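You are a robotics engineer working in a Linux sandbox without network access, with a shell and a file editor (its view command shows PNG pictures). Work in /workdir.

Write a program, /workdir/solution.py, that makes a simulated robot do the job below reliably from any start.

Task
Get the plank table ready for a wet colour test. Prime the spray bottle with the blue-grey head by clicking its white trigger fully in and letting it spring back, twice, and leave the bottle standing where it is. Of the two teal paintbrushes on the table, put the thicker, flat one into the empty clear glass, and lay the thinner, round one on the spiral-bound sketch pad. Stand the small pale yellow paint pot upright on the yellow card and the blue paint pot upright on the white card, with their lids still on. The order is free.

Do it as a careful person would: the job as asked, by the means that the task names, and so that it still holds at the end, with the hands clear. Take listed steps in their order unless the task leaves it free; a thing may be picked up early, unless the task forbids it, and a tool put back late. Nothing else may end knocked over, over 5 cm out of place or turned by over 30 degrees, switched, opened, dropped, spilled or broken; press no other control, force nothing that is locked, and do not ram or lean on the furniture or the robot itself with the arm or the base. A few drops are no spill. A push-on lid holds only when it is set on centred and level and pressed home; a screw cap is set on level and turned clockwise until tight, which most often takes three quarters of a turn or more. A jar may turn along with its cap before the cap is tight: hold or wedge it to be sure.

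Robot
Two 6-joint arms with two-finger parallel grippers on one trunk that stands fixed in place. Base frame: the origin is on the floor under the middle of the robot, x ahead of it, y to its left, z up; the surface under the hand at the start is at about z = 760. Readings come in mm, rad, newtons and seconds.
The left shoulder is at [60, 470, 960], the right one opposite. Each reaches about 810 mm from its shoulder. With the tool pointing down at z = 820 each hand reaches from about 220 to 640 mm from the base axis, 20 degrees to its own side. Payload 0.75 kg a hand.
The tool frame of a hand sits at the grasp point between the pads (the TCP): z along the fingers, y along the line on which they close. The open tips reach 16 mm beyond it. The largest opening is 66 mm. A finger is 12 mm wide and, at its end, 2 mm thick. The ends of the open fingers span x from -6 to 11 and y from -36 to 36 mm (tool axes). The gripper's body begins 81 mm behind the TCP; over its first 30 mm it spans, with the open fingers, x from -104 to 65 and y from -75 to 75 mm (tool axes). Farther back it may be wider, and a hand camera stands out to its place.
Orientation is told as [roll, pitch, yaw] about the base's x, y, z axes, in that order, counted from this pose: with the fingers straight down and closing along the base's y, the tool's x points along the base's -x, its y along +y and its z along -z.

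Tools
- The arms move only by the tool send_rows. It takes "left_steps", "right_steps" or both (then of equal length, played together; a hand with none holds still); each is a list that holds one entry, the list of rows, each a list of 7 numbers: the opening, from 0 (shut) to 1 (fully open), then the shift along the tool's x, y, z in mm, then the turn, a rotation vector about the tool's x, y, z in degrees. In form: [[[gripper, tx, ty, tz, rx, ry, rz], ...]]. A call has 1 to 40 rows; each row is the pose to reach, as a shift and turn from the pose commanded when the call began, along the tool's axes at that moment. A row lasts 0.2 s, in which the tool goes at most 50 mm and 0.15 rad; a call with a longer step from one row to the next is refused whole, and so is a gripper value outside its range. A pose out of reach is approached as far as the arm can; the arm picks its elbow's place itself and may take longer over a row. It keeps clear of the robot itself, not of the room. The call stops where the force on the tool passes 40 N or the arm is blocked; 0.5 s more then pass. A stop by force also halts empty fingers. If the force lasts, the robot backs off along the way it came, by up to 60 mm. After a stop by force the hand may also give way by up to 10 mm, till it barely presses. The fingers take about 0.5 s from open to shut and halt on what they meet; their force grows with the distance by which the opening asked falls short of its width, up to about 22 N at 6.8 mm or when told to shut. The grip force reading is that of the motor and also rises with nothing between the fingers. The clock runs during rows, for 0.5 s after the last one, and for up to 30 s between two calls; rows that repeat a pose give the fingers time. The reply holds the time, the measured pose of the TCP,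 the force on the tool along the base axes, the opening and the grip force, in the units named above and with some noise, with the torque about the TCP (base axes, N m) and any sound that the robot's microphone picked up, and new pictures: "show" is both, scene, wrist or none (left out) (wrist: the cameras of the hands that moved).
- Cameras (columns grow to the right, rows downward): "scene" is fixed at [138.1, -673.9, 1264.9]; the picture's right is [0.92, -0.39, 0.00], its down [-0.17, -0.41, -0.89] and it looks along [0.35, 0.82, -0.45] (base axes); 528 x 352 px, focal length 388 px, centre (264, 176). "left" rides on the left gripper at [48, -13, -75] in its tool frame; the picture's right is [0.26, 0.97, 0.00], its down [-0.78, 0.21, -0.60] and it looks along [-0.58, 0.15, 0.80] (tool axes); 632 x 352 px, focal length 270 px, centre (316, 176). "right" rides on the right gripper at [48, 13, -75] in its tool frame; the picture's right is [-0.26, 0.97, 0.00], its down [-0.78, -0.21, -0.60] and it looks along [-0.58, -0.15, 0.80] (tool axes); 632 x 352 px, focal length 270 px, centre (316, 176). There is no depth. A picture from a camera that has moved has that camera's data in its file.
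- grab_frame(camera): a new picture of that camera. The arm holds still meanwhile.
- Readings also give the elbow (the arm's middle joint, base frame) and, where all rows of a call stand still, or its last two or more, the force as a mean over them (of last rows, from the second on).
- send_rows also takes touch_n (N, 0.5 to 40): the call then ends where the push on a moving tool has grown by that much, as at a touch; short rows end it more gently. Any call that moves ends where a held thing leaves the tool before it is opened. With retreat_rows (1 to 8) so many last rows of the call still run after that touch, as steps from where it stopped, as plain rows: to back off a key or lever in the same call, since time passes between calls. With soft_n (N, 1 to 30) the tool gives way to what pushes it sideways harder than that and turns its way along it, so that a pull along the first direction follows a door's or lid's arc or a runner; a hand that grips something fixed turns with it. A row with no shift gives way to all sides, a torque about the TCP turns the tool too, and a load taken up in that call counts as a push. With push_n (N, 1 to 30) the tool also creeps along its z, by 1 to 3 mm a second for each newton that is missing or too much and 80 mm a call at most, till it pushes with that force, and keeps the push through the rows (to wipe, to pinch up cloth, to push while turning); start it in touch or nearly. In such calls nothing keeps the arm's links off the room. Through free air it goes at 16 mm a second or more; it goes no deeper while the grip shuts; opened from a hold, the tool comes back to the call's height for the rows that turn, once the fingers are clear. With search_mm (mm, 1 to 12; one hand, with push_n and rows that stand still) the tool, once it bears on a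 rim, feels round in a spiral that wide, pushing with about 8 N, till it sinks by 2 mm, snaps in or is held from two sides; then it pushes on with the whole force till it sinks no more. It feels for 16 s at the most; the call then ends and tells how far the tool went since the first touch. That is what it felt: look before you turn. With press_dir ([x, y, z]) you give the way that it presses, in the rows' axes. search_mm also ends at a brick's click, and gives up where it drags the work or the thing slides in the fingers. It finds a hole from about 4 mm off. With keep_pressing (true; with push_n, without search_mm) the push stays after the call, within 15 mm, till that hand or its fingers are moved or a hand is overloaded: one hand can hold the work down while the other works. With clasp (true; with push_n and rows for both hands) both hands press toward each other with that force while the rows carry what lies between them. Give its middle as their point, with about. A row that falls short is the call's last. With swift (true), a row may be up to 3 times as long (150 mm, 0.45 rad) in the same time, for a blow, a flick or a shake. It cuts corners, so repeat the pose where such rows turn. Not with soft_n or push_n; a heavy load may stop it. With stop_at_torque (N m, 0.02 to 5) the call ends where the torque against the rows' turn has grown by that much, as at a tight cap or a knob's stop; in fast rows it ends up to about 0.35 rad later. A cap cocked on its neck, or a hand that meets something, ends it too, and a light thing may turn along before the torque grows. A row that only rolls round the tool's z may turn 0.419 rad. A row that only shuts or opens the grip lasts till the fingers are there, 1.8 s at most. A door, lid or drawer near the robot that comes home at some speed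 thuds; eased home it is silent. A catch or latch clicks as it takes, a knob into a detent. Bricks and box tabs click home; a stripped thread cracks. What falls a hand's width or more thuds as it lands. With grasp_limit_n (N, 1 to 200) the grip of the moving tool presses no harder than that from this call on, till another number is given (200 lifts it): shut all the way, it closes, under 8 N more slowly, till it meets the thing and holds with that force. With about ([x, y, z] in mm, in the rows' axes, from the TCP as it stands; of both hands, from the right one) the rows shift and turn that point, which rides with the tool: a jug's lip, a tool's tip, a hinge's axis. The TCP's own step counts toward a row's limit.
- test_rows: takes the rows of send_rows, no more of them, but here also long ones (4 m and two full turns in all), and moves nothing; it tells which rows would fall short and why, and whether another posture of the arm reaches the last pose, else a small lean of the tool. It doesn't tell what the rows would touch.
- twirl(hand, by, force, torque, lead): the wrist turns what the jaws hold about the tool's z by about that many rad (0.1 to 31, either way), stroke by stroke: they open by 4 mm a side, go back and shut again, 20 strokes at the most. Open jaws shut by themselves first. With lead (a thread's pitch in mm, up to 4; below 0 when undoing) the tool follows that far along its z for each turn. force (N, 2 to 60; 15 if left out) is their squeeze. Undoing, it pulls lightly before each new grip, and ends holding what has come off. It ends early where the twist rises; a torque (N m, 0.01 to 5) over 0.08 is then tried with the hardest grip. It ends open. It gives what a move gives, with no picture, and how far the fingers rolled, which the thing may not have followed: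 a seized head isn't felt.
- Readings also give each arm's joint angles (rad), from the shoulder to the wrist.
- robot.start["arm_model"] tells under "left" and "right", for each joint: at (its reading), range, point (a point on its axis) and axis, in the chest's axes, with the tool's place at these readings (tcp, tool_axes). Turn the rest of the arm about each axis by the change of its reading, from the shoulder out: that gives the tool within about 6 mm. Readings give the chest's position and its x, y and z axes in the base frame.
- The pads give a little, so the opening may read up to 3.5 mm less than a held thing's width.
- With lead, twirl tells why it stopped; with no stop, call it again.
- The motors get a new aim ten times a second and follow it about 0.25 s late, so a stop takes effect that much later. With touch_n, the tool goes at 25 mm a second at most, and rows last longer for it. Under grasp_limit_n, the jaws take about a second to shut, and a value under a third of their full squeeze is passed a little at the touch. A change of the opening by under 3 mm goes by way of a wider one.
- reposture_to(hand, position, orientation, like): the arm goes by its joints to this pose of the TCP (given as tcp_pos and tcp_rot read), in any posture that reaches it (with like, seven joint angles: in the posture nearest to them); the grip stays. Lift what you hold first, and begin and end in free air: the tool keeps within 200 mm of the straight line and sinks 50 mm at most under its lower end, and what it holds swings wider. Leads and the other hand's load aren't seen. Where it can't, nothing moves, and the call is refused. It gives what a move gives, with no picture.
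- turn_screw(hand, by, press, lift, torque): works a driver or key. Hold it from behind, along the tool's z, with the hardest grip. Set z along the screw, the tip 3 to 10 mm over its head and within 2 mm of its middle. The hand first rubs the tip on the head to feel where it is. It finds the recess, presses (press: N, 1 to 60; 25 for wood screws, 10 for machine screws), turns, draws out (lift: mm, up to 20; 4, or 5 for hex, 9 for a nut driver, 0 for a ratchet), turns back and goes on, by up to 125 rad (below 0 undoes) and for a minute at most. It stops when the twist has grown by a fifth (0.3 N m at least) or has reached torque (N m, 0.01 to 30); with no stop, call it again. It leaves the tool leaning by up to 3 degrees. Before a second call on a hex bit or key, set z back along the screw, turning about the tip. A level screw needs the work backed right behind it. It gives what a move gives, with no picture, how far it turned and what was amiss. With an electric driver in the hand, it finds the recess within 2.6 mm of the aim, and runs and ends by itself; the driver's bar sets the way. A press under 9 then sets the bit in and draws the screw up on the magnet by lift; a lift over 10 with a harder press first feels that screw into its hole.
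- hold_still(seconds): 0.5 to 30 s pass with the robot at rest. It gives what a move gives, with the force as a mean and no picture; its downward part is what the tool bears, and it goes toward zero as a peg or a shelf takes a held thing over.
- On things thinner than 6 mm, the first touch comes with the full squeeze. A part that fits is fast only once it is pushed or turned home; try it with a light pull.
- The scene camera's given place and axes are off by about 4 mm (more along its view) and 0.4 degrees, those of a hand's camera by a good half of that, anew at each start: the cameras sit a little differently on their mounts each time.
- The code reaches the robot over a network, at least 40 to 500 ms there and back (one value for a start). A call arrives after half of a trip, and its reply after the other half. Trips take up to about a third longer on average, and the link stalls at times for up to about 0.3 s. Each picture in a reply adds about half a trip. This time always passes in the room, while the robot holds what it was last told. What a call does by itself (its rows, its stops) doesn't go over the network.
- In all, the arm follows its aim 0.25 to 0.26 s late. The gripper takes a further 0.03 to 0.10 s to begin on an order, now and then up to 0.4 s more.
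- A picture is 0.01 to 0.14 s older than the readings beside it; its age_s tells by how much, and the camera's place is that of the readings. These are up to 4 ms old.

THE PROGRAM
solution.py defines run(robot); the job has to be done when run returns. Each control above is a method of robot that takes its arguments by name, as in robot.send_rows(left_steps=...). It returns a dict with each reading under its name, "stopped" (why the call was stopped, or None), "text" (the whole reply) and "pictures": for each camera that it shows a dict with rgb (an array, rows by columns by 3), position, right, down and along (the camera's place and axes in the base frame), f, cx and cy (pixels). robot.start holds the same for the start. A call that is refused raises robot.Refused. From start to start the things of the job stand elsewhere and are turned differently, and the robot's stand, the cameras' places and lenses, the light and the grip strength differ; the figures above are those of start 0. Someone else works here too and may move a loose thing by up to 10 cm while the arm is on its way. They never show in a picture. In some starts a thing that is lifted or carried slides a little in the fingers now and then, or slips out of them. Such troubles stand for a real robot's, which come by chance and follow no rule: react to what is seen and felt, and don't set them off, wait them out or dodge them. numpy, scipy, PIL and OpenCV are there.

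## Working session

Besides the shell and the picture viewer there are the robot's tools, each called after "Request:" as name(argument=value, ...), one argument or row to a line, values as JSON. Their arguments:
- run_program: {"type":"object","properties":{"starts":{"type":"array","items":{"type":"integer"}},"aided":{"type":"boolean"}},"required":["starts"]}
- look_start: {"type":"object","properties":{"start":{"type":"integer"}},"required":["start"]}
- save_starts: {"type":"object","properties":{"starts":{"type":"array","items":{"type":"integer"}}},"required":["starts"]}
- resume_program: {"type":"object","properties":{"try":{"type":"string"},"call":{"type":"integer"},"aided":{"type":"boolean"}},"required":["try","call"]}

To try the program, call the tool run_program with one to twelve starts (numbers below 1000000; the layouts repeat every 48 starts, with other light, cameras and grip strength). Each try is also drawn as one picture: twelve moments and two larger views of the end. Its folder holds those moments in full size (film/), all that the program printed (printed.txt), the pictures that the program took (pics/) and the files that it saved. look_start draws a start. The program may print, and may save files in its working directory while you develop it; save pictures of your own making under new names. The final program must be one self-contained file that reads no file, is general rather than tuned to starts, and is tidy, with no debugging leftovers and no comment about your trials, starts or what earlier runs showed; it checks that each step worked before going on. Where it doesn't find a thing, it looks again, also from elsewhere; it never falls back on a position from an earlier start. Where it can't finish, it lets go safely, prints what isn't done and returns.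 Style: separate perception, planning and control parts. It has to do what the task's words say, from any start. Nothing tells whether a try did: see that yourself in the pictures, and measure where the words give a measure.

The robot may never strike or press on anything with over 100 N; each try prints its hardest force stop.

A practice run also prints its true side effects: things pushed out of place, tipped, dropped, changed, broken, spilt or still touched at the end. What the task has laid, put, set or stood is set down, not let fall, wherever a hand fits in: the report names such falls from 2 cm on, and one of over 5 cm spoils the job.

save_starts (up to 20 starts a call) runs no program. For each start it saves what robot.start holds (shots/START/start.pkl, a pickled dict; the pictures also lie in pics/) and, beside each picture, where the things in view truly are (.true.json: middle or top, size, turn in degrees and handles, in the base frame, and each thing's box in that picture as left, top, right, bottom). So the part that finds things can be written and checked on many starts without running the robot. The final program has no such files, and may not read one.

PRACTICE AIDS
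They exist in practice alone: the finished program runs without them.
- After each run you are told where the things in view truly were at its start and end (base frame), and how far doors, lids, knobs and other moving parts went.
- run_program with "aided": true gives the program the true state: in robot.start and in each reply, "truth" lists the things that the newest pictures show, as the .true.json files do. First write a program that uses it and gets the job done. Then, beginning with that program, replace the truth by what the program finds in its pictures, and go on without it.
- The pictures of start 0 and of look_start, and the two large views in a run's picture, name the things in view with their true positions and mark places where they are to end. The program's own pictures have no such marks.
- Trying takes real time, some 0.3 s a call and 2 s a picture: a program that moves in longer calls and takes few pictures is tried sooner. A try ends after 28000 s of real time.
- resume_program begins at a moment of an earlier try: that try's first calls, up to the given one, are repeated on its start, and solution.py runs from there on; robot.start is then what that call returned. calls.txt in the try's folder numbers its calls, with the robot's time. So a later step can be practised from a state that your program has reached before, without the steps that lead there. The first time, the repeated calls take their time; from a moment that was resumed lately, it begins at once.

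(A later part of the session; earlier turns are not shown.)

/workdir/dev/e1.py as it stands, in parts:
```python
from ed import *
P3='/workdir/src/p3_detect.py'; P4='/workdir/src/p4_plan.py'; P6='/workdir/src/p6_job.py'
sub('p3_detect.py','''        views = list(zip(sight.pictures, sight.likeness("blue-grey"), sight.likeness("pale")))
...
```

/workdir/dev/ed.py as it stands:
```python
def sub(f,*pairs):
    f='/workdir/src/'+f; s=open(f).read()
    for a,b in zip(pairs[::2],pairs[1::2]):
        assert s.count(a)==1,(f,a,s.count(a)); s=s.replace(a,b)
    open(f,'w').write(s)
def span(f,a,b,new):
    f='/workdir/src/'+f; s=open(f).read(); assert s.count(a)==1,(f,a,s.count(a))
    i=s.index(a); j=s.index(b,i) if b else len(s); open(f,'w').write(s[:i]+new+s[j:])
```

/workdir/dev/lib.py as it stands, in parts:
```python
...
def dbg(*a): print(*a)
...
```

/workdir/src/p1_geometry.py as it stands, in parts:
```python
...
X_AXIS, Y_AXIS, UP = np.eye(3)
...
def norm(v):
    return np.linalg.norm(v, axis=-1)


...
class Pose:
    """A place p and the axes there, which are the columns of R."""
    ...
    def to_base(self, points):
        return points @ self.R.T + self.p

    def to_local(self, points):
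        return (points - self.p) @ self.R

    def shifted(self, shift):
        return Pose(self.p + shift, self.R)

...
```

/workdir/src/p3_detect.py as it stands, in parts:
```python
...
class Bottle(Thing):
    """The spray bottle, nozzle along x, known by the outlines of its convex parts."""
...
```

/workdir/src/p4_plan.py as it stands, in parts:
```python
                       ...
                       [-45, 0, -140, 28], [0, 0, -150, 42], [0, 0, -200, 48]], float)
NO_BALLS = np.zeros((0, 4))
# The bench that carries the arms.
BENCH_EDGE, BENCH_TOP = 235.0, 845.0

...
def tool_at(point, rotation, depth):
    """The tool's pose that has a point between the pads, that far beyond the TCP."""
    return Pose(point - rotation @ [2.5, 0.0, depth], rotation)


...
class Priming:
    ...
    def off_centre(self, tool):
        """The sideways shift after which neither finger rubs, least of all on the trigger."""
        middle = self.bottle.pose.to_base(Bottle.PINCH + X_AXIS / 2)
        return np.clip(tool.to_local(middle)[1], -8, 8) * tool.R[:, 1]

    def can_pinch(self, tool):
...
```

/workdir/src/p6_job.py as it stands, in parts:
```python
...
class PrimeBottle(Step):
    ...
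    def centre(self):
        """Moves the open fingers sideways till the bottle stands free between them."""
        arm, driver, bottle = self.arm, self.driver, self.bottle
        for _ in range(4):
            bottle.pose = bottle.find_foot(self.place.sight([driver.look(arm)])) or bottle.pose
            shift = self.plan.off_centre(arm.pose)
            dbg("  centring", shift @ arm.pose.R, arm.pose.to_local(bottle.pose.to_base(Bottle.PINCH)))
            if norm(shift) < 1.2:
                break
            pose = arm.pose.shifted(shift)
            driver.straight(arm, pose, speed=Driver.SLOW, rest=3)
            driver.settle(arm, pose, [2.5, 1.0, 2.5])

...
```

Request:
run_program(
  starts=[2413,2414],
)

```text
start 2413: the program ran to its end; ended at 288 s after 128 calls; force stops 0; side effects: none; picture: runs/028_start2413/film.png
truly, at the start (base frame, mm): spray bottle trigger middle [485.0, 128.0, 928.0], turned to -0.0 degrees (shut 0.0, open 20.0); flat paintbrush middle [507.0, 339.0, 767.0], turned -94.0 degrees; mixing glass middle [609.0, 332.0, 797.0], turned -119.0 degrees; round paintbrush middle [402.0, -147.0, 764.0], turned 9.0 degrees; sketch pad middle [591.0, -119.0, 769.0], turned 32.0 degrees; paint pot middle [450.0, 250.0, 770.0], turned 90.0 degrees; painting card middle [390.0, 230.0, 760.0], turned 90.0 degrees; paint pot middle [470.0, -40.0, 770.0], turned 90.0 degrees; painting card middle [390.0, -50.0, 760.0], turned 90.0 degrees; paint pot lid middle [470.0, -40.0, 781.0], turned 90.0 degrees; water spray bottle middle [485.0, 101.0, 864.0], turned 90.0 degrees; paint pot lid middle [450.0, 250.0, 781.0], turned 90.0 degrees; paint pot lid middle [420.0, -265.0, 781.0], turned -69.0 degrees; paint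 pot middle [420.0, -265.0, 770.0], turned -69.0 degrees; top page middle [591.0, -121.0, 772.0], turned to -0.0 degrees (shut 0.0, open 182.0); paint pot lid middle [455.0, -330.0, 781.0], turned -136.0 degrees
truly, at the end (base frame, mm): spray bottle trigger middle [486.0, 108.0, 928.0], turned to -0.0 degrees (shut 0.0, open 20.0); flat paintbrush middle [507.0, 339.0, 767.0], turned -94.0 degrees; mixing glass middle [609.0, 332.0, 797.0], turned -119.0 degrees; round paintbrush middle [402.0, -147.0, 764.0], turned 9.0 degrees; sketch pad middle [591.0, -119.0, 769.0], turned 32.0 degrees; paint pot middle [450.0, 250.0, 770.0], turned 90.0 degrees; painting card middle [390.0, 230.0, 760.0], turned 90.0 degrees; paint pot middle [470.0, -40.0, 770.0], turned 90.0 degrees; painting card middle [390.0, -50.0, 760.0], turned 90.0 degrees; water spray bottle middle [486.0, 82.0, 864.0], turned 88.0 degrees; paint pot lid middle [470.0, -40.0, 781.0], turned 90.0 degrees; paint pot lid middle [450.0, 250.0, 781.0], turned 90.0 degrees; ink pad middle [415.0, -545.0, 766.0], turned 94.0 degrees; paint pot lid middle [450.0, -450.0, 781.0], turned 90.0 degrees; top page middle [591.0, -121.0, 772.0], turned to -0.0 degrees (shut 0.0, open 182.0); paint pot middle [450.0, -450.0, 770.0], turned 90.0 degrees
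truly, parts that move: spray bottle trigger turns from 0 (shut) to 20 (open) degrees: -0 at the start, -0 to 20 on the way, -0 at the end; top page turns from 0 (shut) to 182 (open) degrees: -0 at the start, -0 to -0 on the way, -0 at the end
cpu 73.1

start 2414: the program ran to its end; ended at 289 s after 141 calls; force stops 0; side effects: none; picture: runs/028_start2414/film.png
truly, at the start (base frame, mm): spray bottle trigger middle [485.0, -22.0, 928.0], turned to -0.0 degrees (shut 0.0, open 20.0); flat paintbrush middle [448.0, 206.0, 767.0], turned -42.0 degrees; mixing glass middle [532.0, 54.0, 797.0], turned 91.0 degrees; round paintbrush middle [453.0, -330.0, 764.0], turned 143.0 degrees; sketch pad middle [559.0, -282.0, 769.0], turned -180.0 degrees; paint pot middle [450.0, 100.0, 770.0], turned 90.0 degrees; painting card middle [390.0, 80.0, 760.0], turned 90.0 degrees; paint pot middle [470.0, -190.0, 770.0], turned 90.0 degrees; painting card middle [390.0, -200.0, 760.0], turned 90.0 degrees; water spray bottle middle [485.0, -49.0, 864.0], turned 90.0 degrees; paint pot lid middle [450.0, 100.0, 781.0], turned 90.0 degrees; paint pot lid middle [470.0, -190.0, 781.0], turned 90.0 degrees; top page middle [560.0, -280.0, 772.0], turned to -0.0 degrees (shut 0.0, open 182.0); paint pot lid middle [420.0, -415.0, 781.0], turned -69.0 degrees; paint pot middle [420.0, -415.0, 770.0], turned -69.0 degrees; paint pot lid middle [455.0, -480.0, 781.0], turned -136.0 degrees
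truly, at the end (base frame, mm): spray bottle trigger middle [476.0, -34.0, 928.0], turned to -0.0 degrees (shut 0.0, open 20.0); flat paintbrush middle [448.0, 206.0, 767.0], turned -42.0 degrees; mixing glass middle [532.0, 54.0, 797.0], turned 91.0 degrees; round paintbrush middle [453.0, -330.0, 764.0], turned 143.0 degrees; sketch pad middle [559.0, -282.0, 769.0], turned -180.0 degrees; paint pot middle [450.0, 100.0, 770.0], turned 90.0 degrees; painting card middle [390.0, 80.0, 760.0], turned 90.0 degrees; paint pot middle [470.0, -190.0, 770.0], turned 90.0 degrees; painting card middle [390.0, -200.0, 760.0], turned 90.0 degrees; water spray bottle middle [478.0, -61.0, 864.0], turned 96.0 degrees; paint pot lid middle [470.0, -190.0, 781.0], turned 90.0 degrees; paint pot lid middle [450.0, 100.0, 781.0], turned 90.0 degrees; top page middle [560.0, -280.0, 772.0], turned to -0.0 degrees (shut 0.0, open 182.0); paint pot lid middle [420.0, -415.0, 781.0], turned -69.0 degrees; paint pot middle [420.0, -415.0, 770.0], turned -69.0 degrees; paint pot lid middle [455.0, -480.0, 781.0], turned -136.0 degrees
truly, parts that move: spray bottle trigger turns from 0 (shut) to 20 (open) degrees: -0 at the start, -0 to 20 on the way, -0 at the end; top page turns from 0 (shut) to 182 (open) degrees: -0 at the start, -0 to -0 on the way, -0 at the end
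cpu 77.3
```

```bash
cd /workdir; for r in 028_start2413 028_start2414; do echo $r; grep -E "LEAN|BACK|foot|centring|found spray|pressed|SETB" runs/$r/dbg.txt | cut -c1-130 | sed -E 's/ +/ /g'; done
```

```text
028_start2413
[23] found spray bottle (array([483. , 88.5, 760. ]), 90, 'moved', array([-0.1, 0. , 0. ]))
[27] found spray bottle (array([483. , 87.8, 760. ]), 88, 'moved', array([ 0. , -0.8, 0. ]))
[29] found spray bottle (array([483.1, 87.5, 760. ]), 88, 'moved', array([ 0.1, -0.2, 0. ]))
[35] pressed 50.2 20.5
[37] foot [482.4 86.6] [89.4 0. 0. ] [482.4 86.6] 30234 35212
[37] centring [-0. -0.9 0. ] [ 2.1 -0.4 4.3]
[37] LEAN -10
[40] foot [482.6 78.9] [87.9 0. 0.3] [481.9 78.9] 28253 32425
[40] centring [-0. -3. 0.] [ 5. -2.5 3.3]
[42] foot [482.7 79. ] [88.1 -0.1 0.6] [481.1 78.6] 28766 33448
[42] centring [ 0. -0.7 -0. ] [ 4. -0.2 2.7]
[42] BACK
[44] foot [482.6 79.1] [87.8 0. 0.1] [482.4 79.1] 21630 24920
[44] centring [-0. -1.5 0. ] [ 5.1 -1. 15.3]
[46] foot [482.5 79.2] [87.6 0. 0. ] [482.5 79.2] 21265 24521
[46] centring [ 0. -0.2 0. ] [ 5.6 0.2 16. ]
[48] found spray bottle (array([482.5, 79.5, 760. ]), 87, 'moved', array([-0. , 0.3, 0. ]))
[51] found spray bottle (array([481.5, 79.4, 760. ]), 88, 'moved', array([-1. , -0.1, 0. ]))
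[54] found spray bottle (array([483. , 79.4, 760. ]), 88, 'moved', array([1.5, 0. , 0. ]))
[56] found spray bottle (array([482.4, 79.2, 760. ]), 88, 'moved', array([-0.6, -0.1, 0. ]))
[59] pressed 49.9 22.8
[61] foot [482.4 79.8] [88. -0.1 0.3] [481.7 79.4] 29214 34051
[61] centring [ 0. -1.2 0. ] [ 2.4 -0.7 4.6]
[61] LEAN 9
[64] foot [482.2 85.4] [87.5 -1.8 1. ] [479.3 80.4] 30034 34971
[64] centring [-0. 6.7 0. ] [0.3 7.2 3. ]
[66] foot [482.3 79.9] [87.6 0. 0. ] [482.3 79.9] 29928 34823
[66] centring [-0. -0.2 -0. ] [1. 0.3 5.8]
[66] BACK
[68] foot [482.3 79.8] [87.5 0. 0. ] [482.3 79.8] 23182 27580
[68] centring [-0. 0.1 0. ] [ 2.6 0.6 14.7]
[70] found spray bottle (array([482.6, 79.9, 760. ]), 87, 'moved', array([0.3, 0.1, 0. ]))
[73] found spray bottle (array([481.1, 79.5, 760. ]), 88, 'moved', array([-1.5, -0.4, 0. ]))
[76] found spray bottle (array([483.1, 79.8, 760. ]), 89, 'moved', array([2. , 0.2, 0. ]))
[78] found spray bottle (array([482.8, 79.5, 760. ]), 88, 'moved', array([-0.4, -0.2, 0. ]))
[82] pressed 50.2 20.6
[84] foot [482.2 77.5] [89.4 -0.1 0.4] [481.2 77.3] 31382 36140
[84] centring [-0. -0.1 0. ] [1.6 0.4 2.4]
[84] LEAN -6
[87] foot [482.2 75.2] [85.9 0.5 0.4] [481.1 76.6] 30874 36230
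[87] centring [-0. -4.7 -0. ] [ 1.1 -4.2 2.5]
[91] foot [483. 77.2] [86.8 -0.1 0.3] [482.3 76.9] 29934 34754
[91] centring [-0. 0.4 -0. ] [2.7 0.8 4.1]
[91] BACK
[93] foot [482.8 77.3] [86.3 0. 0. ] [482.8 77.3] 23095 27424
[93] centring [ 0. -0.3 0. ] [ 2.8 0.2 14.8]
[95] found spray bottle (array([483.4, 77.2, 760. ]), 87, 'moved', array([ 0.6, -0. , 0. ]))
[98] found spray bottle (array([482.1, 77. , 760. ]), 89, 'moved', array([-1.2, -0.2, 0. ]))
[101] found spray bottle (array([483.8, 77.2, 760. ]), 87, 'moved', array([1.6, 0.2, 0. ]))
[103] found spray bottle (array([483. , 77.1, 760. ]), 87, 'moved', array([-0.8, -0.1, 0. ]))
[108] pressed 49.6 22.5
[110] foot [482.8 78.9] [86.7 0. 0. ] [482.8 78.9] 29925 35182
[110] centring [-0. -2.8 0. ] [ 1.7 -2.4 4.7]
[112] foot [482.9 78.8] [86.1 0. 0. ] [482.9 78.8] 29670 34792
[112] centring [ 0. 0.6 -0. ] [3.8 1.1 4.1]
[112] LEAN -13
[119] foot [483.1 67.9] [85.9 -0.1 0.2] [482.6 67.5] 29284 34043
[119] centring [-0. -1.4 0. ] [ 5. -0.9 2.4]
[122] foot [483.2 67.6] [87.9 0.1 0.8] [481. 67.8] 27938 32212
[122] centring [-0. -0.3 0. ] [6.1 0.2 0.8]
[122] BACK
[124] foot [482.9 67.8] [85.2 0. 0. ] [482.9 67.8] 21117 24665
[124] centring [-0. -1.7 0. ] [ 6. -1.2 14.4]
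[126] foot [483. 67.8] [85.5 0. 0. ] [483. 67.8] 22253 26014
[126] centring [-0. -0.2 0. ] [ 5. 0.3 14.1]
[128] found spray bottle (array([483.1, 67.9, 760. ]), 86, 'moved', array([0.2, 0.1, 0. ]))
028_start2414
[23] found spray bottle (array([485. , -55.4, 760. ]), 90, 'moved', array([ 0.5, -0.6, 0. ]))
[27] found spray bottle (array([485.4, -55.8, 760. ]), 91, 'moved', array([ 0.4, -0.4, 0. ]))
[29] found spray bottle (array([485.5, -55.5, 760. ]), 90, 'moved', array([0.1, 0.2, 0. ]))
[37] pressed 49.8 22.2
[39] foot [485. -57.5] [90.5 -0.2 0.2] [484.5 -58.2] 26829 32304
[39] centring [-0. 2. -0.] [3. 2.5 3.4]
[42] foot [485. -57.2] [90.5 -0.2 0.2] [484.3 -57.9] 26496 32601
[42] centring [ 0. -0.1 -0. ] [4. 0.3 3. ]
[42] LEAN -10
[47] foot [485.6 -67.2] [89.4 -0.2 0.3] [484.7 -67.9] 27941 33558
[47] centring [ 0. -1.2 -0. ] [ 5.3 -0.7 1. ]
[47] BACK
[49] foot [482.7 -68.4] [94.5 0. 0.1] [482.5 -68.4] 23719 29407
[49] centring [ 0. -2.8 -0. ] [ 6.4 -2.3 6.8]
[51] foot [482.6 -67.6] [94.8 -0.2 0.1] [482.3 -68.3] 23919 29829
[51] centring [-0. -0.7 0. ] [ 6.8 -0.2 5.2]
[53] found spray bottle (array([482.8, -67.5, 760. ]), 95, 'moved', array([0.5, 0.8, 0. ]))
[56] found spray bottle (array([481.5, -68. , 760. ]), 94, 'moved', array([-1.2, -0.5, 0. ]))
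[59] found spray bottle (array([483. , -67.5, 760. ]), 95, 'moved', array([1.5, 0.5, 0. ]))
[61] found spray bottle (array([482.6, -67.9, 760. ]), 95, 'moved', array([-0.4, -0.4, 0. ]))
[64] pressed 49.7 22.1
[66] foot [481.6 -69.4] [95.2 -0.4 0.2] [481.1 -70.4] 25976 32723
[66] centring [-0. 1.4 0. ] [2.6 1.9 3.1]
[68] foot [481.6 -69.2] [95.2 -0.5 0.2] [481.1 -70.6] 26213 32830
[68] centring [0. 0.9 0. ] [3.6 1.4 2.8]
[68] LEAN 9
[72] foot [479.9 -62.7] [98.9 -1.6 0. ] [479.9 -67.3] 26852 32860
[72] centring [0. 6.2 0. ] [4.4 6.7 1.5]
[74] foot [481.3 -68.4] [96.8 -0.4 0.2] [480.5 -69.5] 26118 31971
[74] centring [-0. 2.3 -0. ] [5.1 2.8 2.2]
[76] foot [481.8 -69.3] [95.6 -0.2 0.1] [481.4 -70. ] 25976 32299
[76] centring [-0. 0.7 0. ] [4.5 1.2 3.2]
[76] BACK
[78] foot [481.9 -69. ] [96. -0.1 0.1] [481.8 -69.3] 19079 24314
[78] centring [-0. 1.6 -0. ] [ 5.8 2.1 14.6]
[80] foot [482.3 -68.6] [96. -0.2 0.1] [481.9 -69.3] 18909 23978
[80] centring [ 0. 0.1 -0. ] [ 6.2 0.6 15.1]
[82] found spray bottle (array([482.4, -68.4, 760. ]), 96, 'moved', array([0.5, 0.9, 0. ]))
[85] found spray bottle (array([481. , -69.1, 760. ]), 95, 'moved', array([-1.4, -0.8, 0. ]))
[88] found spray bottle (array([482.5, -68.5, 760. ]), 96, 'moved', array([1.5, 0.6, 0. ]))
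[90] found spray bottle (array([482. , -68.8, 760. ]), 96, 'moved', array([-0.5, -0.2, 0. ]))
[93] pressed 49.3 23.1
[95] foot [481.1 -70.2] [95.6 -0.4 0.1] [480.7 -71.2] 25834 32283
[95] centring [-0. 2.3 0. ] [3.1 2.8 3.5]
[97] foot [481.2 -70.2] [95.9 -0.4 0.2] [480.7 -71.3] 24973 31732
[97] centring [0. 0.4 0. ] [4.4 0.9 4. ]
[97] LEAN -6
[99] foot [481.9 -71.9] [95.9 0.2 0.4] [480.7 -71.4] 24755 31623
[99] centring [ 0. -4.3 -0. ] [ 3.4 -3.8 4.7]
[101] foot [480.8 -70.3] [95.8 -0.4 0.1] [480.5 -71.4] 24335 31375
[101] centring [-0. 0.4 0. ] [3.3 0.9 5.3]
[101] BACK
[103] foot [481.5 -70. ] [96.4 -0.2 0.1] [481.3 -70.5] 19078 24433
[103] centring [-0. -1.6 -0. ] [ 5.3 -1.1 15.7]
[105] foot [481.4 -70. ] [96.4 -0.2 0. ] [481.4 -70.5] 19144 24704
[105] centring [ 0. -0.5 -0. ] [ 4.7 -0. 15.8]
[107] found spray bottle (array([481.5, -69.6, 760. ]), 96, 'moved', array([0.1, 0.9, 0. ]))
[110] found spray bottle (array([480.5, -70.2, 760. ]), 96, 'moved', array([-1. , -0.6, 0. ]))
[113] found spray bottle (array([481.5, -69.9, 760. ]), 96, 'moved', array([1. , 0.4, 0. ]))
[115] found spray bottle (array([481.4, -70. , 760. ]), 96, 'moved', array([-0.1, -0.1, 0. ]))
[118] pressed 50.1 20.4
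[120] foot [479.9 -66.9] [96.5 -0.4 0.2] [479.2 -68.2] 24554 32241
[120] centring [ 0. -2.5 -0. ] [ 1.1 -2.1 4.5]
[125] foot [479.4 -67.1] [95.7 -0.4 0.2] [478.6 -68.4] 24887 32628
[125] centring [ 0. -0.7 -0. ] [ 0.8 -0.2 3.9]
[125] LEAN -13
[131] foot [484.9 -78.4] [97.7 5. 1. ] [482.1 -64.2] 24947 32027
[131] centring [-0. -8. -0.] [ -0.1 -16.4 7.5]
[133] foot [479.9 -70.2] [95.7 0.4 0.2] [479.4 -69. ] 24887 32135
[133] centring [ 0. -4.9 -0. ] [ 1.8 -4.4 5.6]
[135] foot [479.4 -68. ] [95.1 -0.2 0. ] [479.4 -68.7] 24273 32333
[135] centring [ 0. -1.3 -0. ] [-0.2 -0.8 5.3]
[137] foot [479.4 -67.9] [95.1 -0.4 0. ] [479.4 -69. ] 24630 32483
[137] centring [-0. -0. -0.] [-0.6 0.5 4.9]
[137] BACK
[139] foot [480. -67.5] [96.1 -0.2 0.1] [479.7 -68.2] 19591 25352
[139] centring [ 0. -0.8 -0. ] [ 4.2 -0.3 14.7]
[141] found spray bottle (array([480.5, -67. , 760. ]), 96, 'moved', array([0.8, 1.2, 0. ]))
```

```bash
cd /workdir/dev; python - <<'E'
from ed import *
sub('p4_plan.py','''        """The sideways shift after which neither finger rubs, least of all on the trigger."""
        middle = self.bottle.pose.to_base(Bottle.PINCH + X_AXIS / 2)
        return np.clip(tool.to_local(middle)[1], -8, 8) * tool.R[:, 1]
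''','''        """The shift along the tool's axes that frees both fingers, the trigger's above all."""
        middle = tool.to_local(self.bottle.pose.to_base(Bottle.PINCH + X_AXIS / 2))
        return np.clip(middle - PAD_MIDDLE, -8, 8) * [1, 1, 0]
''','''    return Pose(point - rotation @ [2.5, 0.0, depth], rotation)
''','''    return Pose(point - rotation @ (PAD_MIDDLE + [0, 0, depth]), rotation)
''','''NO_BALLS = np.zeros((0, 4))
''','''NO_BALLS = np.zeros((0, 4))
PAD_MIDDLE = np.array([2.5, 0.0, 0.0])
''')
sub('p6_job.py','''            dbg("  centring", shift @ arm.pose.R, arm''','''            dbg("  centring", shift, arm''','''            if norm(shift) < 1.2:
                break
            pose = arm.pose.shifted(shift)
''','''            if abs(shift[0]) < 2.5 and abs(shift[1]) < 1.2:
                break
            pose = arm.pose.shifted(arm.pose.R @ shift)
''')
E
./mk.sh dbg; cat ../src/p0_head.py; sed -n 90,175p ../src/p1_geometry.py; sed -n '140,401p;484,520p' ../src/p3_detect.py
```

```text
"""Gets the plank table ready for a wet colour test.

Parts, in this order:
  geometry    poses, the arms' kinematics and the sizes of the things
  perception  locating the hand cameras on the table's grain, and finding the things
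  planning    viewing, gripping and placing poses that are in reach and keep clear
  control     moving the soft arms to true poses
  job         the five steps, each checked and repeated if need be

Lengths are in mm and angles in rad; places are in the base frame.
"""
import re
from dataclasses import dataclass
from itertools import product

import cv2
import numpy as np
from scipy import ndimage
from scipy.spatial import KDTree
from scipy.spatial.transform import Rotation


def circle(radius, z=0.0, count=16):
    return np.array([radius * heading(a) + z * UP for a in np.arange(count) * 2 * np.pi / count])


def lattice(xs, ys, zs=(0.0,)):
    return np.array(list(product(xs, ys, zs)), float)


def distance_between(first, second, points):
    """How far some points of a thing are apart between two of its poses, at the most."""
    return KDTree(first.to_base(points)).query(second.to_base(points))[0].max()


BALL = unit(np.delete(lattice(*[(-1, 0, 1)] * 3), 13, axis=0))


class Kinematics:
    """An arm with a turning base, two links and a three-joint wrist, sized from the model."""

    MOVING_JOINTS = [0, 1, 3, 4, 5, 6]
    FLANGE_TO_TOOL = np.array([[0.0, 0.0, 1.0], [0.0, 1.0, 0.0], [-1.0, 0.0, 0.0]])

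    def __init__(self, model, chest):
        point, axis, at, limits = (np.array(model[key])[self.MOVING_JOINTS]
                                   for key in ("point", "axis", "at", "range"))
        shoulder, elbow, wrist, tcp = point[1], point[2], point[4], np.array(model["tcp"])
        self.signs = np.sign([axis[0, 2], 1, 1, axis[3] @ (wrist - elbow), 1,
                              axis[5] @ (tcp - wrist)])
        self.low, self.high = np.sort(limits * self.signs[:, None]).T
        self.shoulder = chest.to_base(shoulder)
        self.upper, self.fore, self.hand = norm(np.diff([shoulder, elbow, wrist, tcp], axis=0))
        ahead = heading(at[0] * self.signs[0]) @ (elbow - shoulder)
        self.upper_lean = np.arctan2(ahead, (elbow - shoulder)[2]) - at[1]

    def chain(self, q):
        """The joints' places and axes, and the tool's pose."""
        base = turn(UP * q[0])
        lean = q[1] + self.upper_lean
        elbow = self.shoulder + self.upper * base @ [np.sin(lean), 0.0, np.cos(lean)]
        fore = base @ turn(Y_AXIS * (q[1] + q[2] - np.pi / 2))
        wrist = elbow + self.fore * fore[:, 0]
        flange = fore @ turn(X_AXIS * q[3]) @ turn(Y_AXIS * q[4])
        points = np.array([self.shoulder, self.shoulder, elbow, wrist, wrist, wrist])
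        axes = np.array([UP, base[:, 1], base[:, 1], fore[:, 0], flange[:, 1], flange[:, 0]])
        tool = Pose(wrist + self.hand * flange[:, 0],
                    flange @ turn(X_AXIS * q[5]) @ self.FLANGE_TO_TOOL)
        return points, axes, tool

    def forward(self, q):
        return self.chain(q)[2]

    def jacobian(self, q, point):
        points, axes, _ = self.chain(q)
        return np.hstack([np.cross(axes, point - points), axes]).T

    def gravity_load(self, q):
        """Roughly the torque (N m) that the arm's weight puts on each joint."""
        points, axes, tool = self.chain(q)
        centres = np.array([points[1:3].mean(0), points[2:4].mean(0),
                            tool.to_base(np.array([-15.0, 0.0, -130.0]))])
        weights = np.array([[8, 8, 9], [8, 8, 9], [0, 8, 9], [0, 0, 9], [0, 0, 9], [0, 0, 9]])
        levers = weights @ centres - weights.sum(1)[:, None] * points
        return np.sum(np.cross(levers, -UP) * axes, axis=1) / 1000

    def inverse(self, pose):
        """Joint angles with the elbow up and the wrist bent forward; None if too far."""
        to_wrist = pose.p - self.hand * pose.R[:, 2] - self.shoulder
        span = norm(to_wrist)
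        if not 100 < span < self.upper + self.fore:
            return None
        swing = azimuth(to_wrist)
        bend = np.arccos((span ** 2 - self.upper ** 2 - self.fore ** 2)
                         / (2 * self.upper * self.fore))
        lean = (np.arctan2(norm(to_wrist[:2]), to_wrist[2])
                - np.arcsin(self.fore * np.sin(bend) / span))
        fore = turn(UP * swing) @ turn(Y_AXIS * (lean + bend - np.pi / 2))
        m = fore.T @ pose.R @ self.FLANGE_TO_TOOL.T
        return np.array([swing, lean - self.upper_lean, bend + self.upper_lean,
                         np.arctan2(m[1, 0], -m[2, 0]), np.arccos(np.clip(m[0, 0], -1, 1)),
                         np.arctan2(m[0, 1], m[0, 2])])

    @classmethod
    def lids(cls, sight):
        rings = sight.roundness(cls.LID_Z, 11, 22)
        return [climb(lambda xy: plan_values(blurred, xy), place, [0.5, 0.5], 2)[0]
                for blurred in [blur(rings, 1.5)] for place in peaks(rings, 0.3, 30)]

    def find(self, sight):
        lid = np.vstack([circle(radius) for radius in (6, 12, 17)])
        plan = sight.plan(self.colour, self.LID_Z)[0]
        for place in self.lids(sight):
            dbg("      lid", self.name, place, round(float(plan_values(sight.roundness(self.LID_Z, 11, 22), place)), 2), round(float(plan_values(plan, lid[:, :2] + place).mean()), 2))
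            if plan_values(plan, lid[:, :2] + place).mean() > 0:
                return flat_pose(place)
        return None


class Glass(Thing):
    """The clear glass, known by its rim, through which the table shows."""

    RADIUS, INNER_RADIUS, HEIGHT, FLOOR = 34.0, 31.5, 75.0, 8.0
    outline = circle(RADIUS + 4, HEIGHT, 10)
    posts = np.array([[0, 0, RADIUS, 0, HEIGHT]])

    def find(self, sight):
        rim, inside, outside = (sight.roundness(TABLE_Z + self.HEIGHT, radius, radius + 5)
                                for radius in (30, 22, 38))
        rings = blur(rim - (inside + outside) / 2, 0.7)
        pale = sight.plan("pale", TABLE_Z + self.HEIGHT)[0]
        dbg("      rims", [(p.tolist(), round(float(plan_values(rings, p)), 2)) for p in peaks(rings, 0.15, 30)[:3]])
        for place in peaks(rings, 0.27, 30):
            if plan_values(pale, circle(24)[:, :2] + place).mean() < 0.3:
                return flat_pose(place)
        return None


class FlatThing(Thing):
    """A thing known by a pattern of colours on a level plane.

    The pattern's parts are (colour, points, weight), with a weight below zero where the colour
    must be absent. The first part's colour covers the origin.
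    """

    pattern = ()
    height = 0.0
    least_agreement = 0.66

    @property
    def level(self):
        return TABLE_Z + (self.support.height if self.support else 0.0)

    def plans(self, sight):
        return [blur(cv2.merge(sight.plan(colour, self.level + self.height)), 0.8)
                for colour, _, _ in self.pattern]

    def match(self, plans, pose):
        """How well the pattern's visible share agrees with the plans, and that share."""
        score, seen = sum(plan_values(plan, pose.to_base(points)).mean(0) * [weight, abs(weight)]
                          for plan, (_, points, weight) in zip(plans, self.pattern))
        return score / (seen + 0.02), seen

    def stays(self, sight):
        """Whether the little that may be in view looks as if it had not been moved."""
        agrees, seen = self.match(self.plans(sight), self.pose)
        dbg("      stays", self.name, round(float(agrees), 2), round(float(seen), 2))
        return agrees > self.least_agreement and seen > 0.1

    def find(self, sight):
        plans = self.plans(sight)
        best, best_score = None, 0.3
        last = [[*self.pose.p[:2], azimuth(self.pose.R[:, 0])]] if self.pose else []
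        for rough in last + self.rough_places([plan[..., 0] for plan in plans], sight.region):
            place, _ = climb(lambda place: self.match(plans, flat_pose(place[:2], place[2]))[0],
                             rough, [2.0, 2.0, 2 * DEG], 3)
            pose = flat_pose(place[:2], place[2], self.level)
            agrees, seen = self.match(plans, pose)
            score = agrees * seen
            dbg("      flat", self.name, place[:2], round(place[2] / DEG), round(float(agrees), 2), round(float(score), 2), self.fits(pose, plans[0])) if agrees > 0.45 else 0
            if agrees > self.least_agreement and score > best_score and self.fits(pose, plans[0]):
                best, best_score = pose, score
        return best

    def fits(self, pose, plan):
        """A further test of a match, on the plan of the first colour."""
        return True

    def rough_places(self, plans, region):
        """The best few places (x, y, yaw) on a coarse grid."""
        cells = np.argwhere(((plans[0] > 0.2) & region)[::3, ::3]) * 3
        cells = cells[::len(cells) // 2500 + 1] + PLAN_CORNER
        if not len(cells):
            return []
        lenient = [cv2.dilate(blur(plan * np.sign(weight), 1), np.ones((5, 5))) * abs(weight)
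                   for plan, (_, _, weight) in zip(plans, self.pattern)]
        yaws = np.arange(0, 360, 4) * DEG
        scores = np.array([
            sum(plan_values(plan, cells[:, None] + (points @ turn(UP * yaw).T)[:, :2]).mean(1)
                for plan, (_, points, _) in zip(lenient, self.pattern)) for yaw in yaws])
        places = []
        while len(places) < 4 and scores.max() > 0.3:
            k, cell = np.unravel_index(scores.argmax(), scores.shape)
            places.append([*cells[cell], yaws[k]])
            scores[np.ix_(np.abs(wrap(yaws - yaws[k], np.pi)) < 0.3,
                          norm(cells - cells[cell]) < 40)] = 0
        return places


class Sheet(FlatThing):
    """A card or the pad's page, long side along x."""

    def __init__(self, name, colour, length, width, height):
        super().__init__(name)
        self.half = np.array([length, width]) / 2
        self.height = height
        self.outline = self.border(8, 3) + height * UP
        if height:
            self.posts = np.array([[x, y, 30, 0, 19] for x in (-60, -20, 20, 60)
                                   for y in (-33, 0, 33)], float)
        inside = lattice(*(np.linspace(-0.7, 0.7, 5)[:, None] * self.half).T)
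        self.pattern = ((colour, inside, 0.2),
                        (colour, np.vstack([self.border(-2, 7), self.border(-7, 5)]), 0.4),
                        (colour, np.vstack([self.border(3 + height / 6, 7),
                                            self.border(8 + height / 2, 5)]), -0.4))

    def covers(self, points, margin=0.0):
        """Whether all the points are over the sheet, that far from its edge."""
        return bool(self.pose and np.all(
            np.abs(self.pose.to_local(points)[..., :2]) < self.half - margin))

    def border(self, outward, count):
        along = np.linspace(-0.85, 0.85, count)[:, None] * self.half
        across = np.array([[-1], [1]]) * (self.half + outward)
        return np.vstack([lattice(along[:, 0], across[:, 1]), lattice(across[:, 0], along[:, 1])])


class Brush(FlatThing):
    """A teal brush along x, with the bristles' tip at x = TIP and the handle's end at END."""

    TIP, MIDDLE, END = -130.0, -35.5, 59.0
    least_agreement = 0.45
    # The glass in or near which it was let go.
    holder = None

    def __init__(self, name, thickness, widths, band, pad):
        super().__init__(name)
        self.widths, self.pad = widths, pad
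        self.height = thickness / 2
        self.outline = lattice(np.linspace(self.TIP + 20, self.END + 8, 8), (-10, 10), [self.height])
        self.posts = np.array([[x, 0, 8, 0, thickness] for x in np.linspace(self.TIP, self.END, 13)])
        self.band = first, last = self.TIP + np.array(band)
        xs = np.linspace(last + 3, self.END - 3, 14)
        radii = self.height * np.linspace(0.98, 0.62, 14)

        def beside(offsets):
            return np.vstack([np.column_stack([xs, sign * offsets, 0 * xs]) for sign in (1, -1)])

        ends = lattice([last - 8, last - 4, self.END + 3, self.END + 7], (-1, 1))
        self.along_axis = (
            ("teal", beside(0.65 * radii), 0.36), ("teal", ends, -0.1),
            ("white", lattice(np.linspace(first + 3, last - 3, 5), (-1, 1)), 0.12),
            ("gold", lattice(np.linspace(self.TIP + 6, first - 5, 7), (-1, 1)), 0.12))
        self.pattern = (*self.along_axis, ("teal", beside(radii + 2), -0.3))

    def find(self, sight):
        """It may stand in the glass, or lie on the table or on the pad."""
        pose = self.holder and self.find_in_glass(sight, self.holder.pose)
        if pose is None:
            self.support = self.support_at(self.pose)
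            pose = super().find(sight)
            if pose and self.support_at(pose) is not self.support:
                self.support = self.support_at(pose)
                pose = super().find(sight)
        return pose

    def support_at(self, pose):
        return self.pad if pose and self.pad.covers(pose.to_base(self.MIDDLE * X_AXIS)) else None

    def fits(self, pose, plan):
        """Tells the brushes apart by the width of the handle."""
        cuts = pose.to_base(lattice(range(-30, 20, 5), range(-12, 13)).reshape(10, 25, 3))
        widths = plan_values(plan, cuts).mean(axis=2).sum(axis=1)
        return self.widths[0] < np.percentile(widths, 70) < self.widths[1]

    @staticmethod
    def fit_aloft(pictures, parts, pose_of, ranges, doubt):
        """The best of the poses that pose_of makes of numbers in the ranges, and its score.

        The parts are (an image for each picture, points, weight), and doubt is what a unit of
        each number costs.
        """
        def score(numbers):
            pose = pose_of(*numbers)
            return np.sum(
                [weight * sample(image, picture.project(pose.to_base(points))).mean()
                 for images, points, weight in parts for image, picture in zip(images, pictures)]
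            ) / len(pictures) - np.sum(np.abs(numbers) * doubt)

        numbers, best = climb(score, max(product(*ranges), key=score),
                              [(r[1] - r[0]) / 2 for r in ranges], 3)
        dbg("      aloft", numbers, round(best, 2))
        return pose_of(*numbers), best

    def find_in_hand(self, sight, held):
        """Its pose in the tool frame, from the holding hand's picture, or None.

        It may have slid along itself and swung between the pads. Shadow and glare are strong
        there, so it is known by hue alone, and above all by where the hues begin and end.
        """
        picture = sight.pictures[0]
        tool = picture.pose @ picture.model.camera_in_tool().inverse()
        pinch = Pose(np.array([2.5, 0, 10]), held.R)
        teal, gold = ([blur(cv2.dilate(np.clip((-sight.tints[0][..., channel] - least) / 0.1, 0, 2),
                                       np.ones((1, 7))), 1)]
                      for channel, least in ((0, 0.2), (1, 0.1)))
        first, last = self.band

        def skin(xs, radius):
            return np.array([[x, radius * np.sin(around), self.height + radius * np.cos(around)]
                             for x in xs for around in (-0.5, 0, 0.5)])

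        def pose_of(slide, swing):
            swung = pinch @ Pose(np.zeros(3), turn(Y_AXIS * swing * DEG))
            return tool @ swung @ (pinch.inverse() @ held).shifted(slide * X_AXIS)

        parts = [(teal, skin(np.linspace(last, self.END, 12)[1:-1], 4), 0.2),
                 (gold, skin(np.linspace(self.TIP, first, 8)[1:-1], 2), 0.1),
                 *((hue, skin(np.linspace(first, last, 6)[1:-1], 5), -0.05) for hue in (teal, gold))]
        for hue, x, inward, radius in ((gold, self.TIP, 1, 1.5), (gold, first, -1, 5.5),
                                       (teal, last, 1, 6.5), (teal, self.END, -1, 1.5)):
            parts += [(hue, skin(x + side * inward * np.array([1.5, 4, 7]), radius), 0.075 * side)
                      for side in (1, -1)]
        pose, score = self.fit_aloft([picture], parts, pose_of,
                                     (range(-42, 43, 3), range(-90, 91, 3)), 0.001)
        return tool.inverse() @ pose if score > 0.45 else None

    def find_in_glass(self, sight, glass):
        """Its pose, leaning on the rim with its bristles at the far wall, or None."""
        def pose_of(way, lean, aside):
            R = turn(UP * way * DEG) @ turn(Y_AXIS * (lean - 90) * DEG)
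            on_rim = Glass.INNER_RADIUS - self.height / np.cos(lean * DEG)
            inside = min((Glass.HEIGHT - Glass.FLOOR) / np.cos(lean * DEG),
                         (on_rim + Glass.INNER_RADIUS - 5) / np.sin(lean * DEG))
            rest = glass.p + Glass.HEIGHT * UP + on_rim * heading(way * DEG) + aside * R[:, 1]
            return Pose(rest - R @ [self.TIP + inside, 0, self.height], R)

        parts = [([blur(image, 1.2) for image in sight.likeness(colour)],
                  points * [1, 0, 1] + self.height * UP, weight)
                 for colour, points, weight in self.along_axis]
        pose, score = self.fit_aloft(sight.pictures, parts, pose_of,
                                     (range(0, 360, 4), range(26, 63, 4), (-5, 0, 5)), (0, 0, 0.002))
        return pose if score > 0.32 else None


def rounded_box(low, high, radius=3.0):
    corners = lattice(*np.array([low, high]).T + [radius, -radius])
    return (corners[:, None] + radius * BALL).reshape(-1, 3)


def rod(start, end, radius):
    return np.vstack([start + radius * BALL, end + radius * BALL])


    """The things of the job, and the other paint pots, which must not be knocked."""

    def __init__(self):
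        self.bottle = Bottle("spray bottle")
        self.glass = Glass("glass")
        self.pad = Sheet("sketch pad", "white", 146.0, 112.0, 12.0)
        self.yellow_card = Sheet("yellow card", "yellow", 127.0, 76.0, 0.0)
        self.white_card = Sheet("white card", "white", 127.0, 76.0, 0.0)
        self.yellow_pot = Pot("yellow pot", "cream")
        self.blue_pot = Pot("blue pot", "blue")
        self.flat_brush = Brush("flat brush", 14.0, (8.7, 16), (63, 94), self.pad)
        self.round_brush = Brush("round brush", 8.0, (4, 8.7), (58, 84), self.pad)
        self.things = list(vars(self).values())
        self.other_pots = []

    def find_all(self, sight):
        for thing in self.things:
            thing.pose = thing.find(sight) or thing.pose
        ours = [pot.pose.p[:2] for pot in (self.yellow_pot, self.blue_pot) if pot.pose]
        self.other_pots = []
        for place in Pot.lids(sight):
            if all(norm(place - other) > 30 for other in ours):
                self.other_pots.append(Pot("paint pot", None))
                self.other_pots[-1].pose = flat_pose(place)

    def posts(self, *left_out):
        return np.vstack([thing.placed_posts() for thing in self.things + self.other_pots
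                          if thing not in left_out])
```

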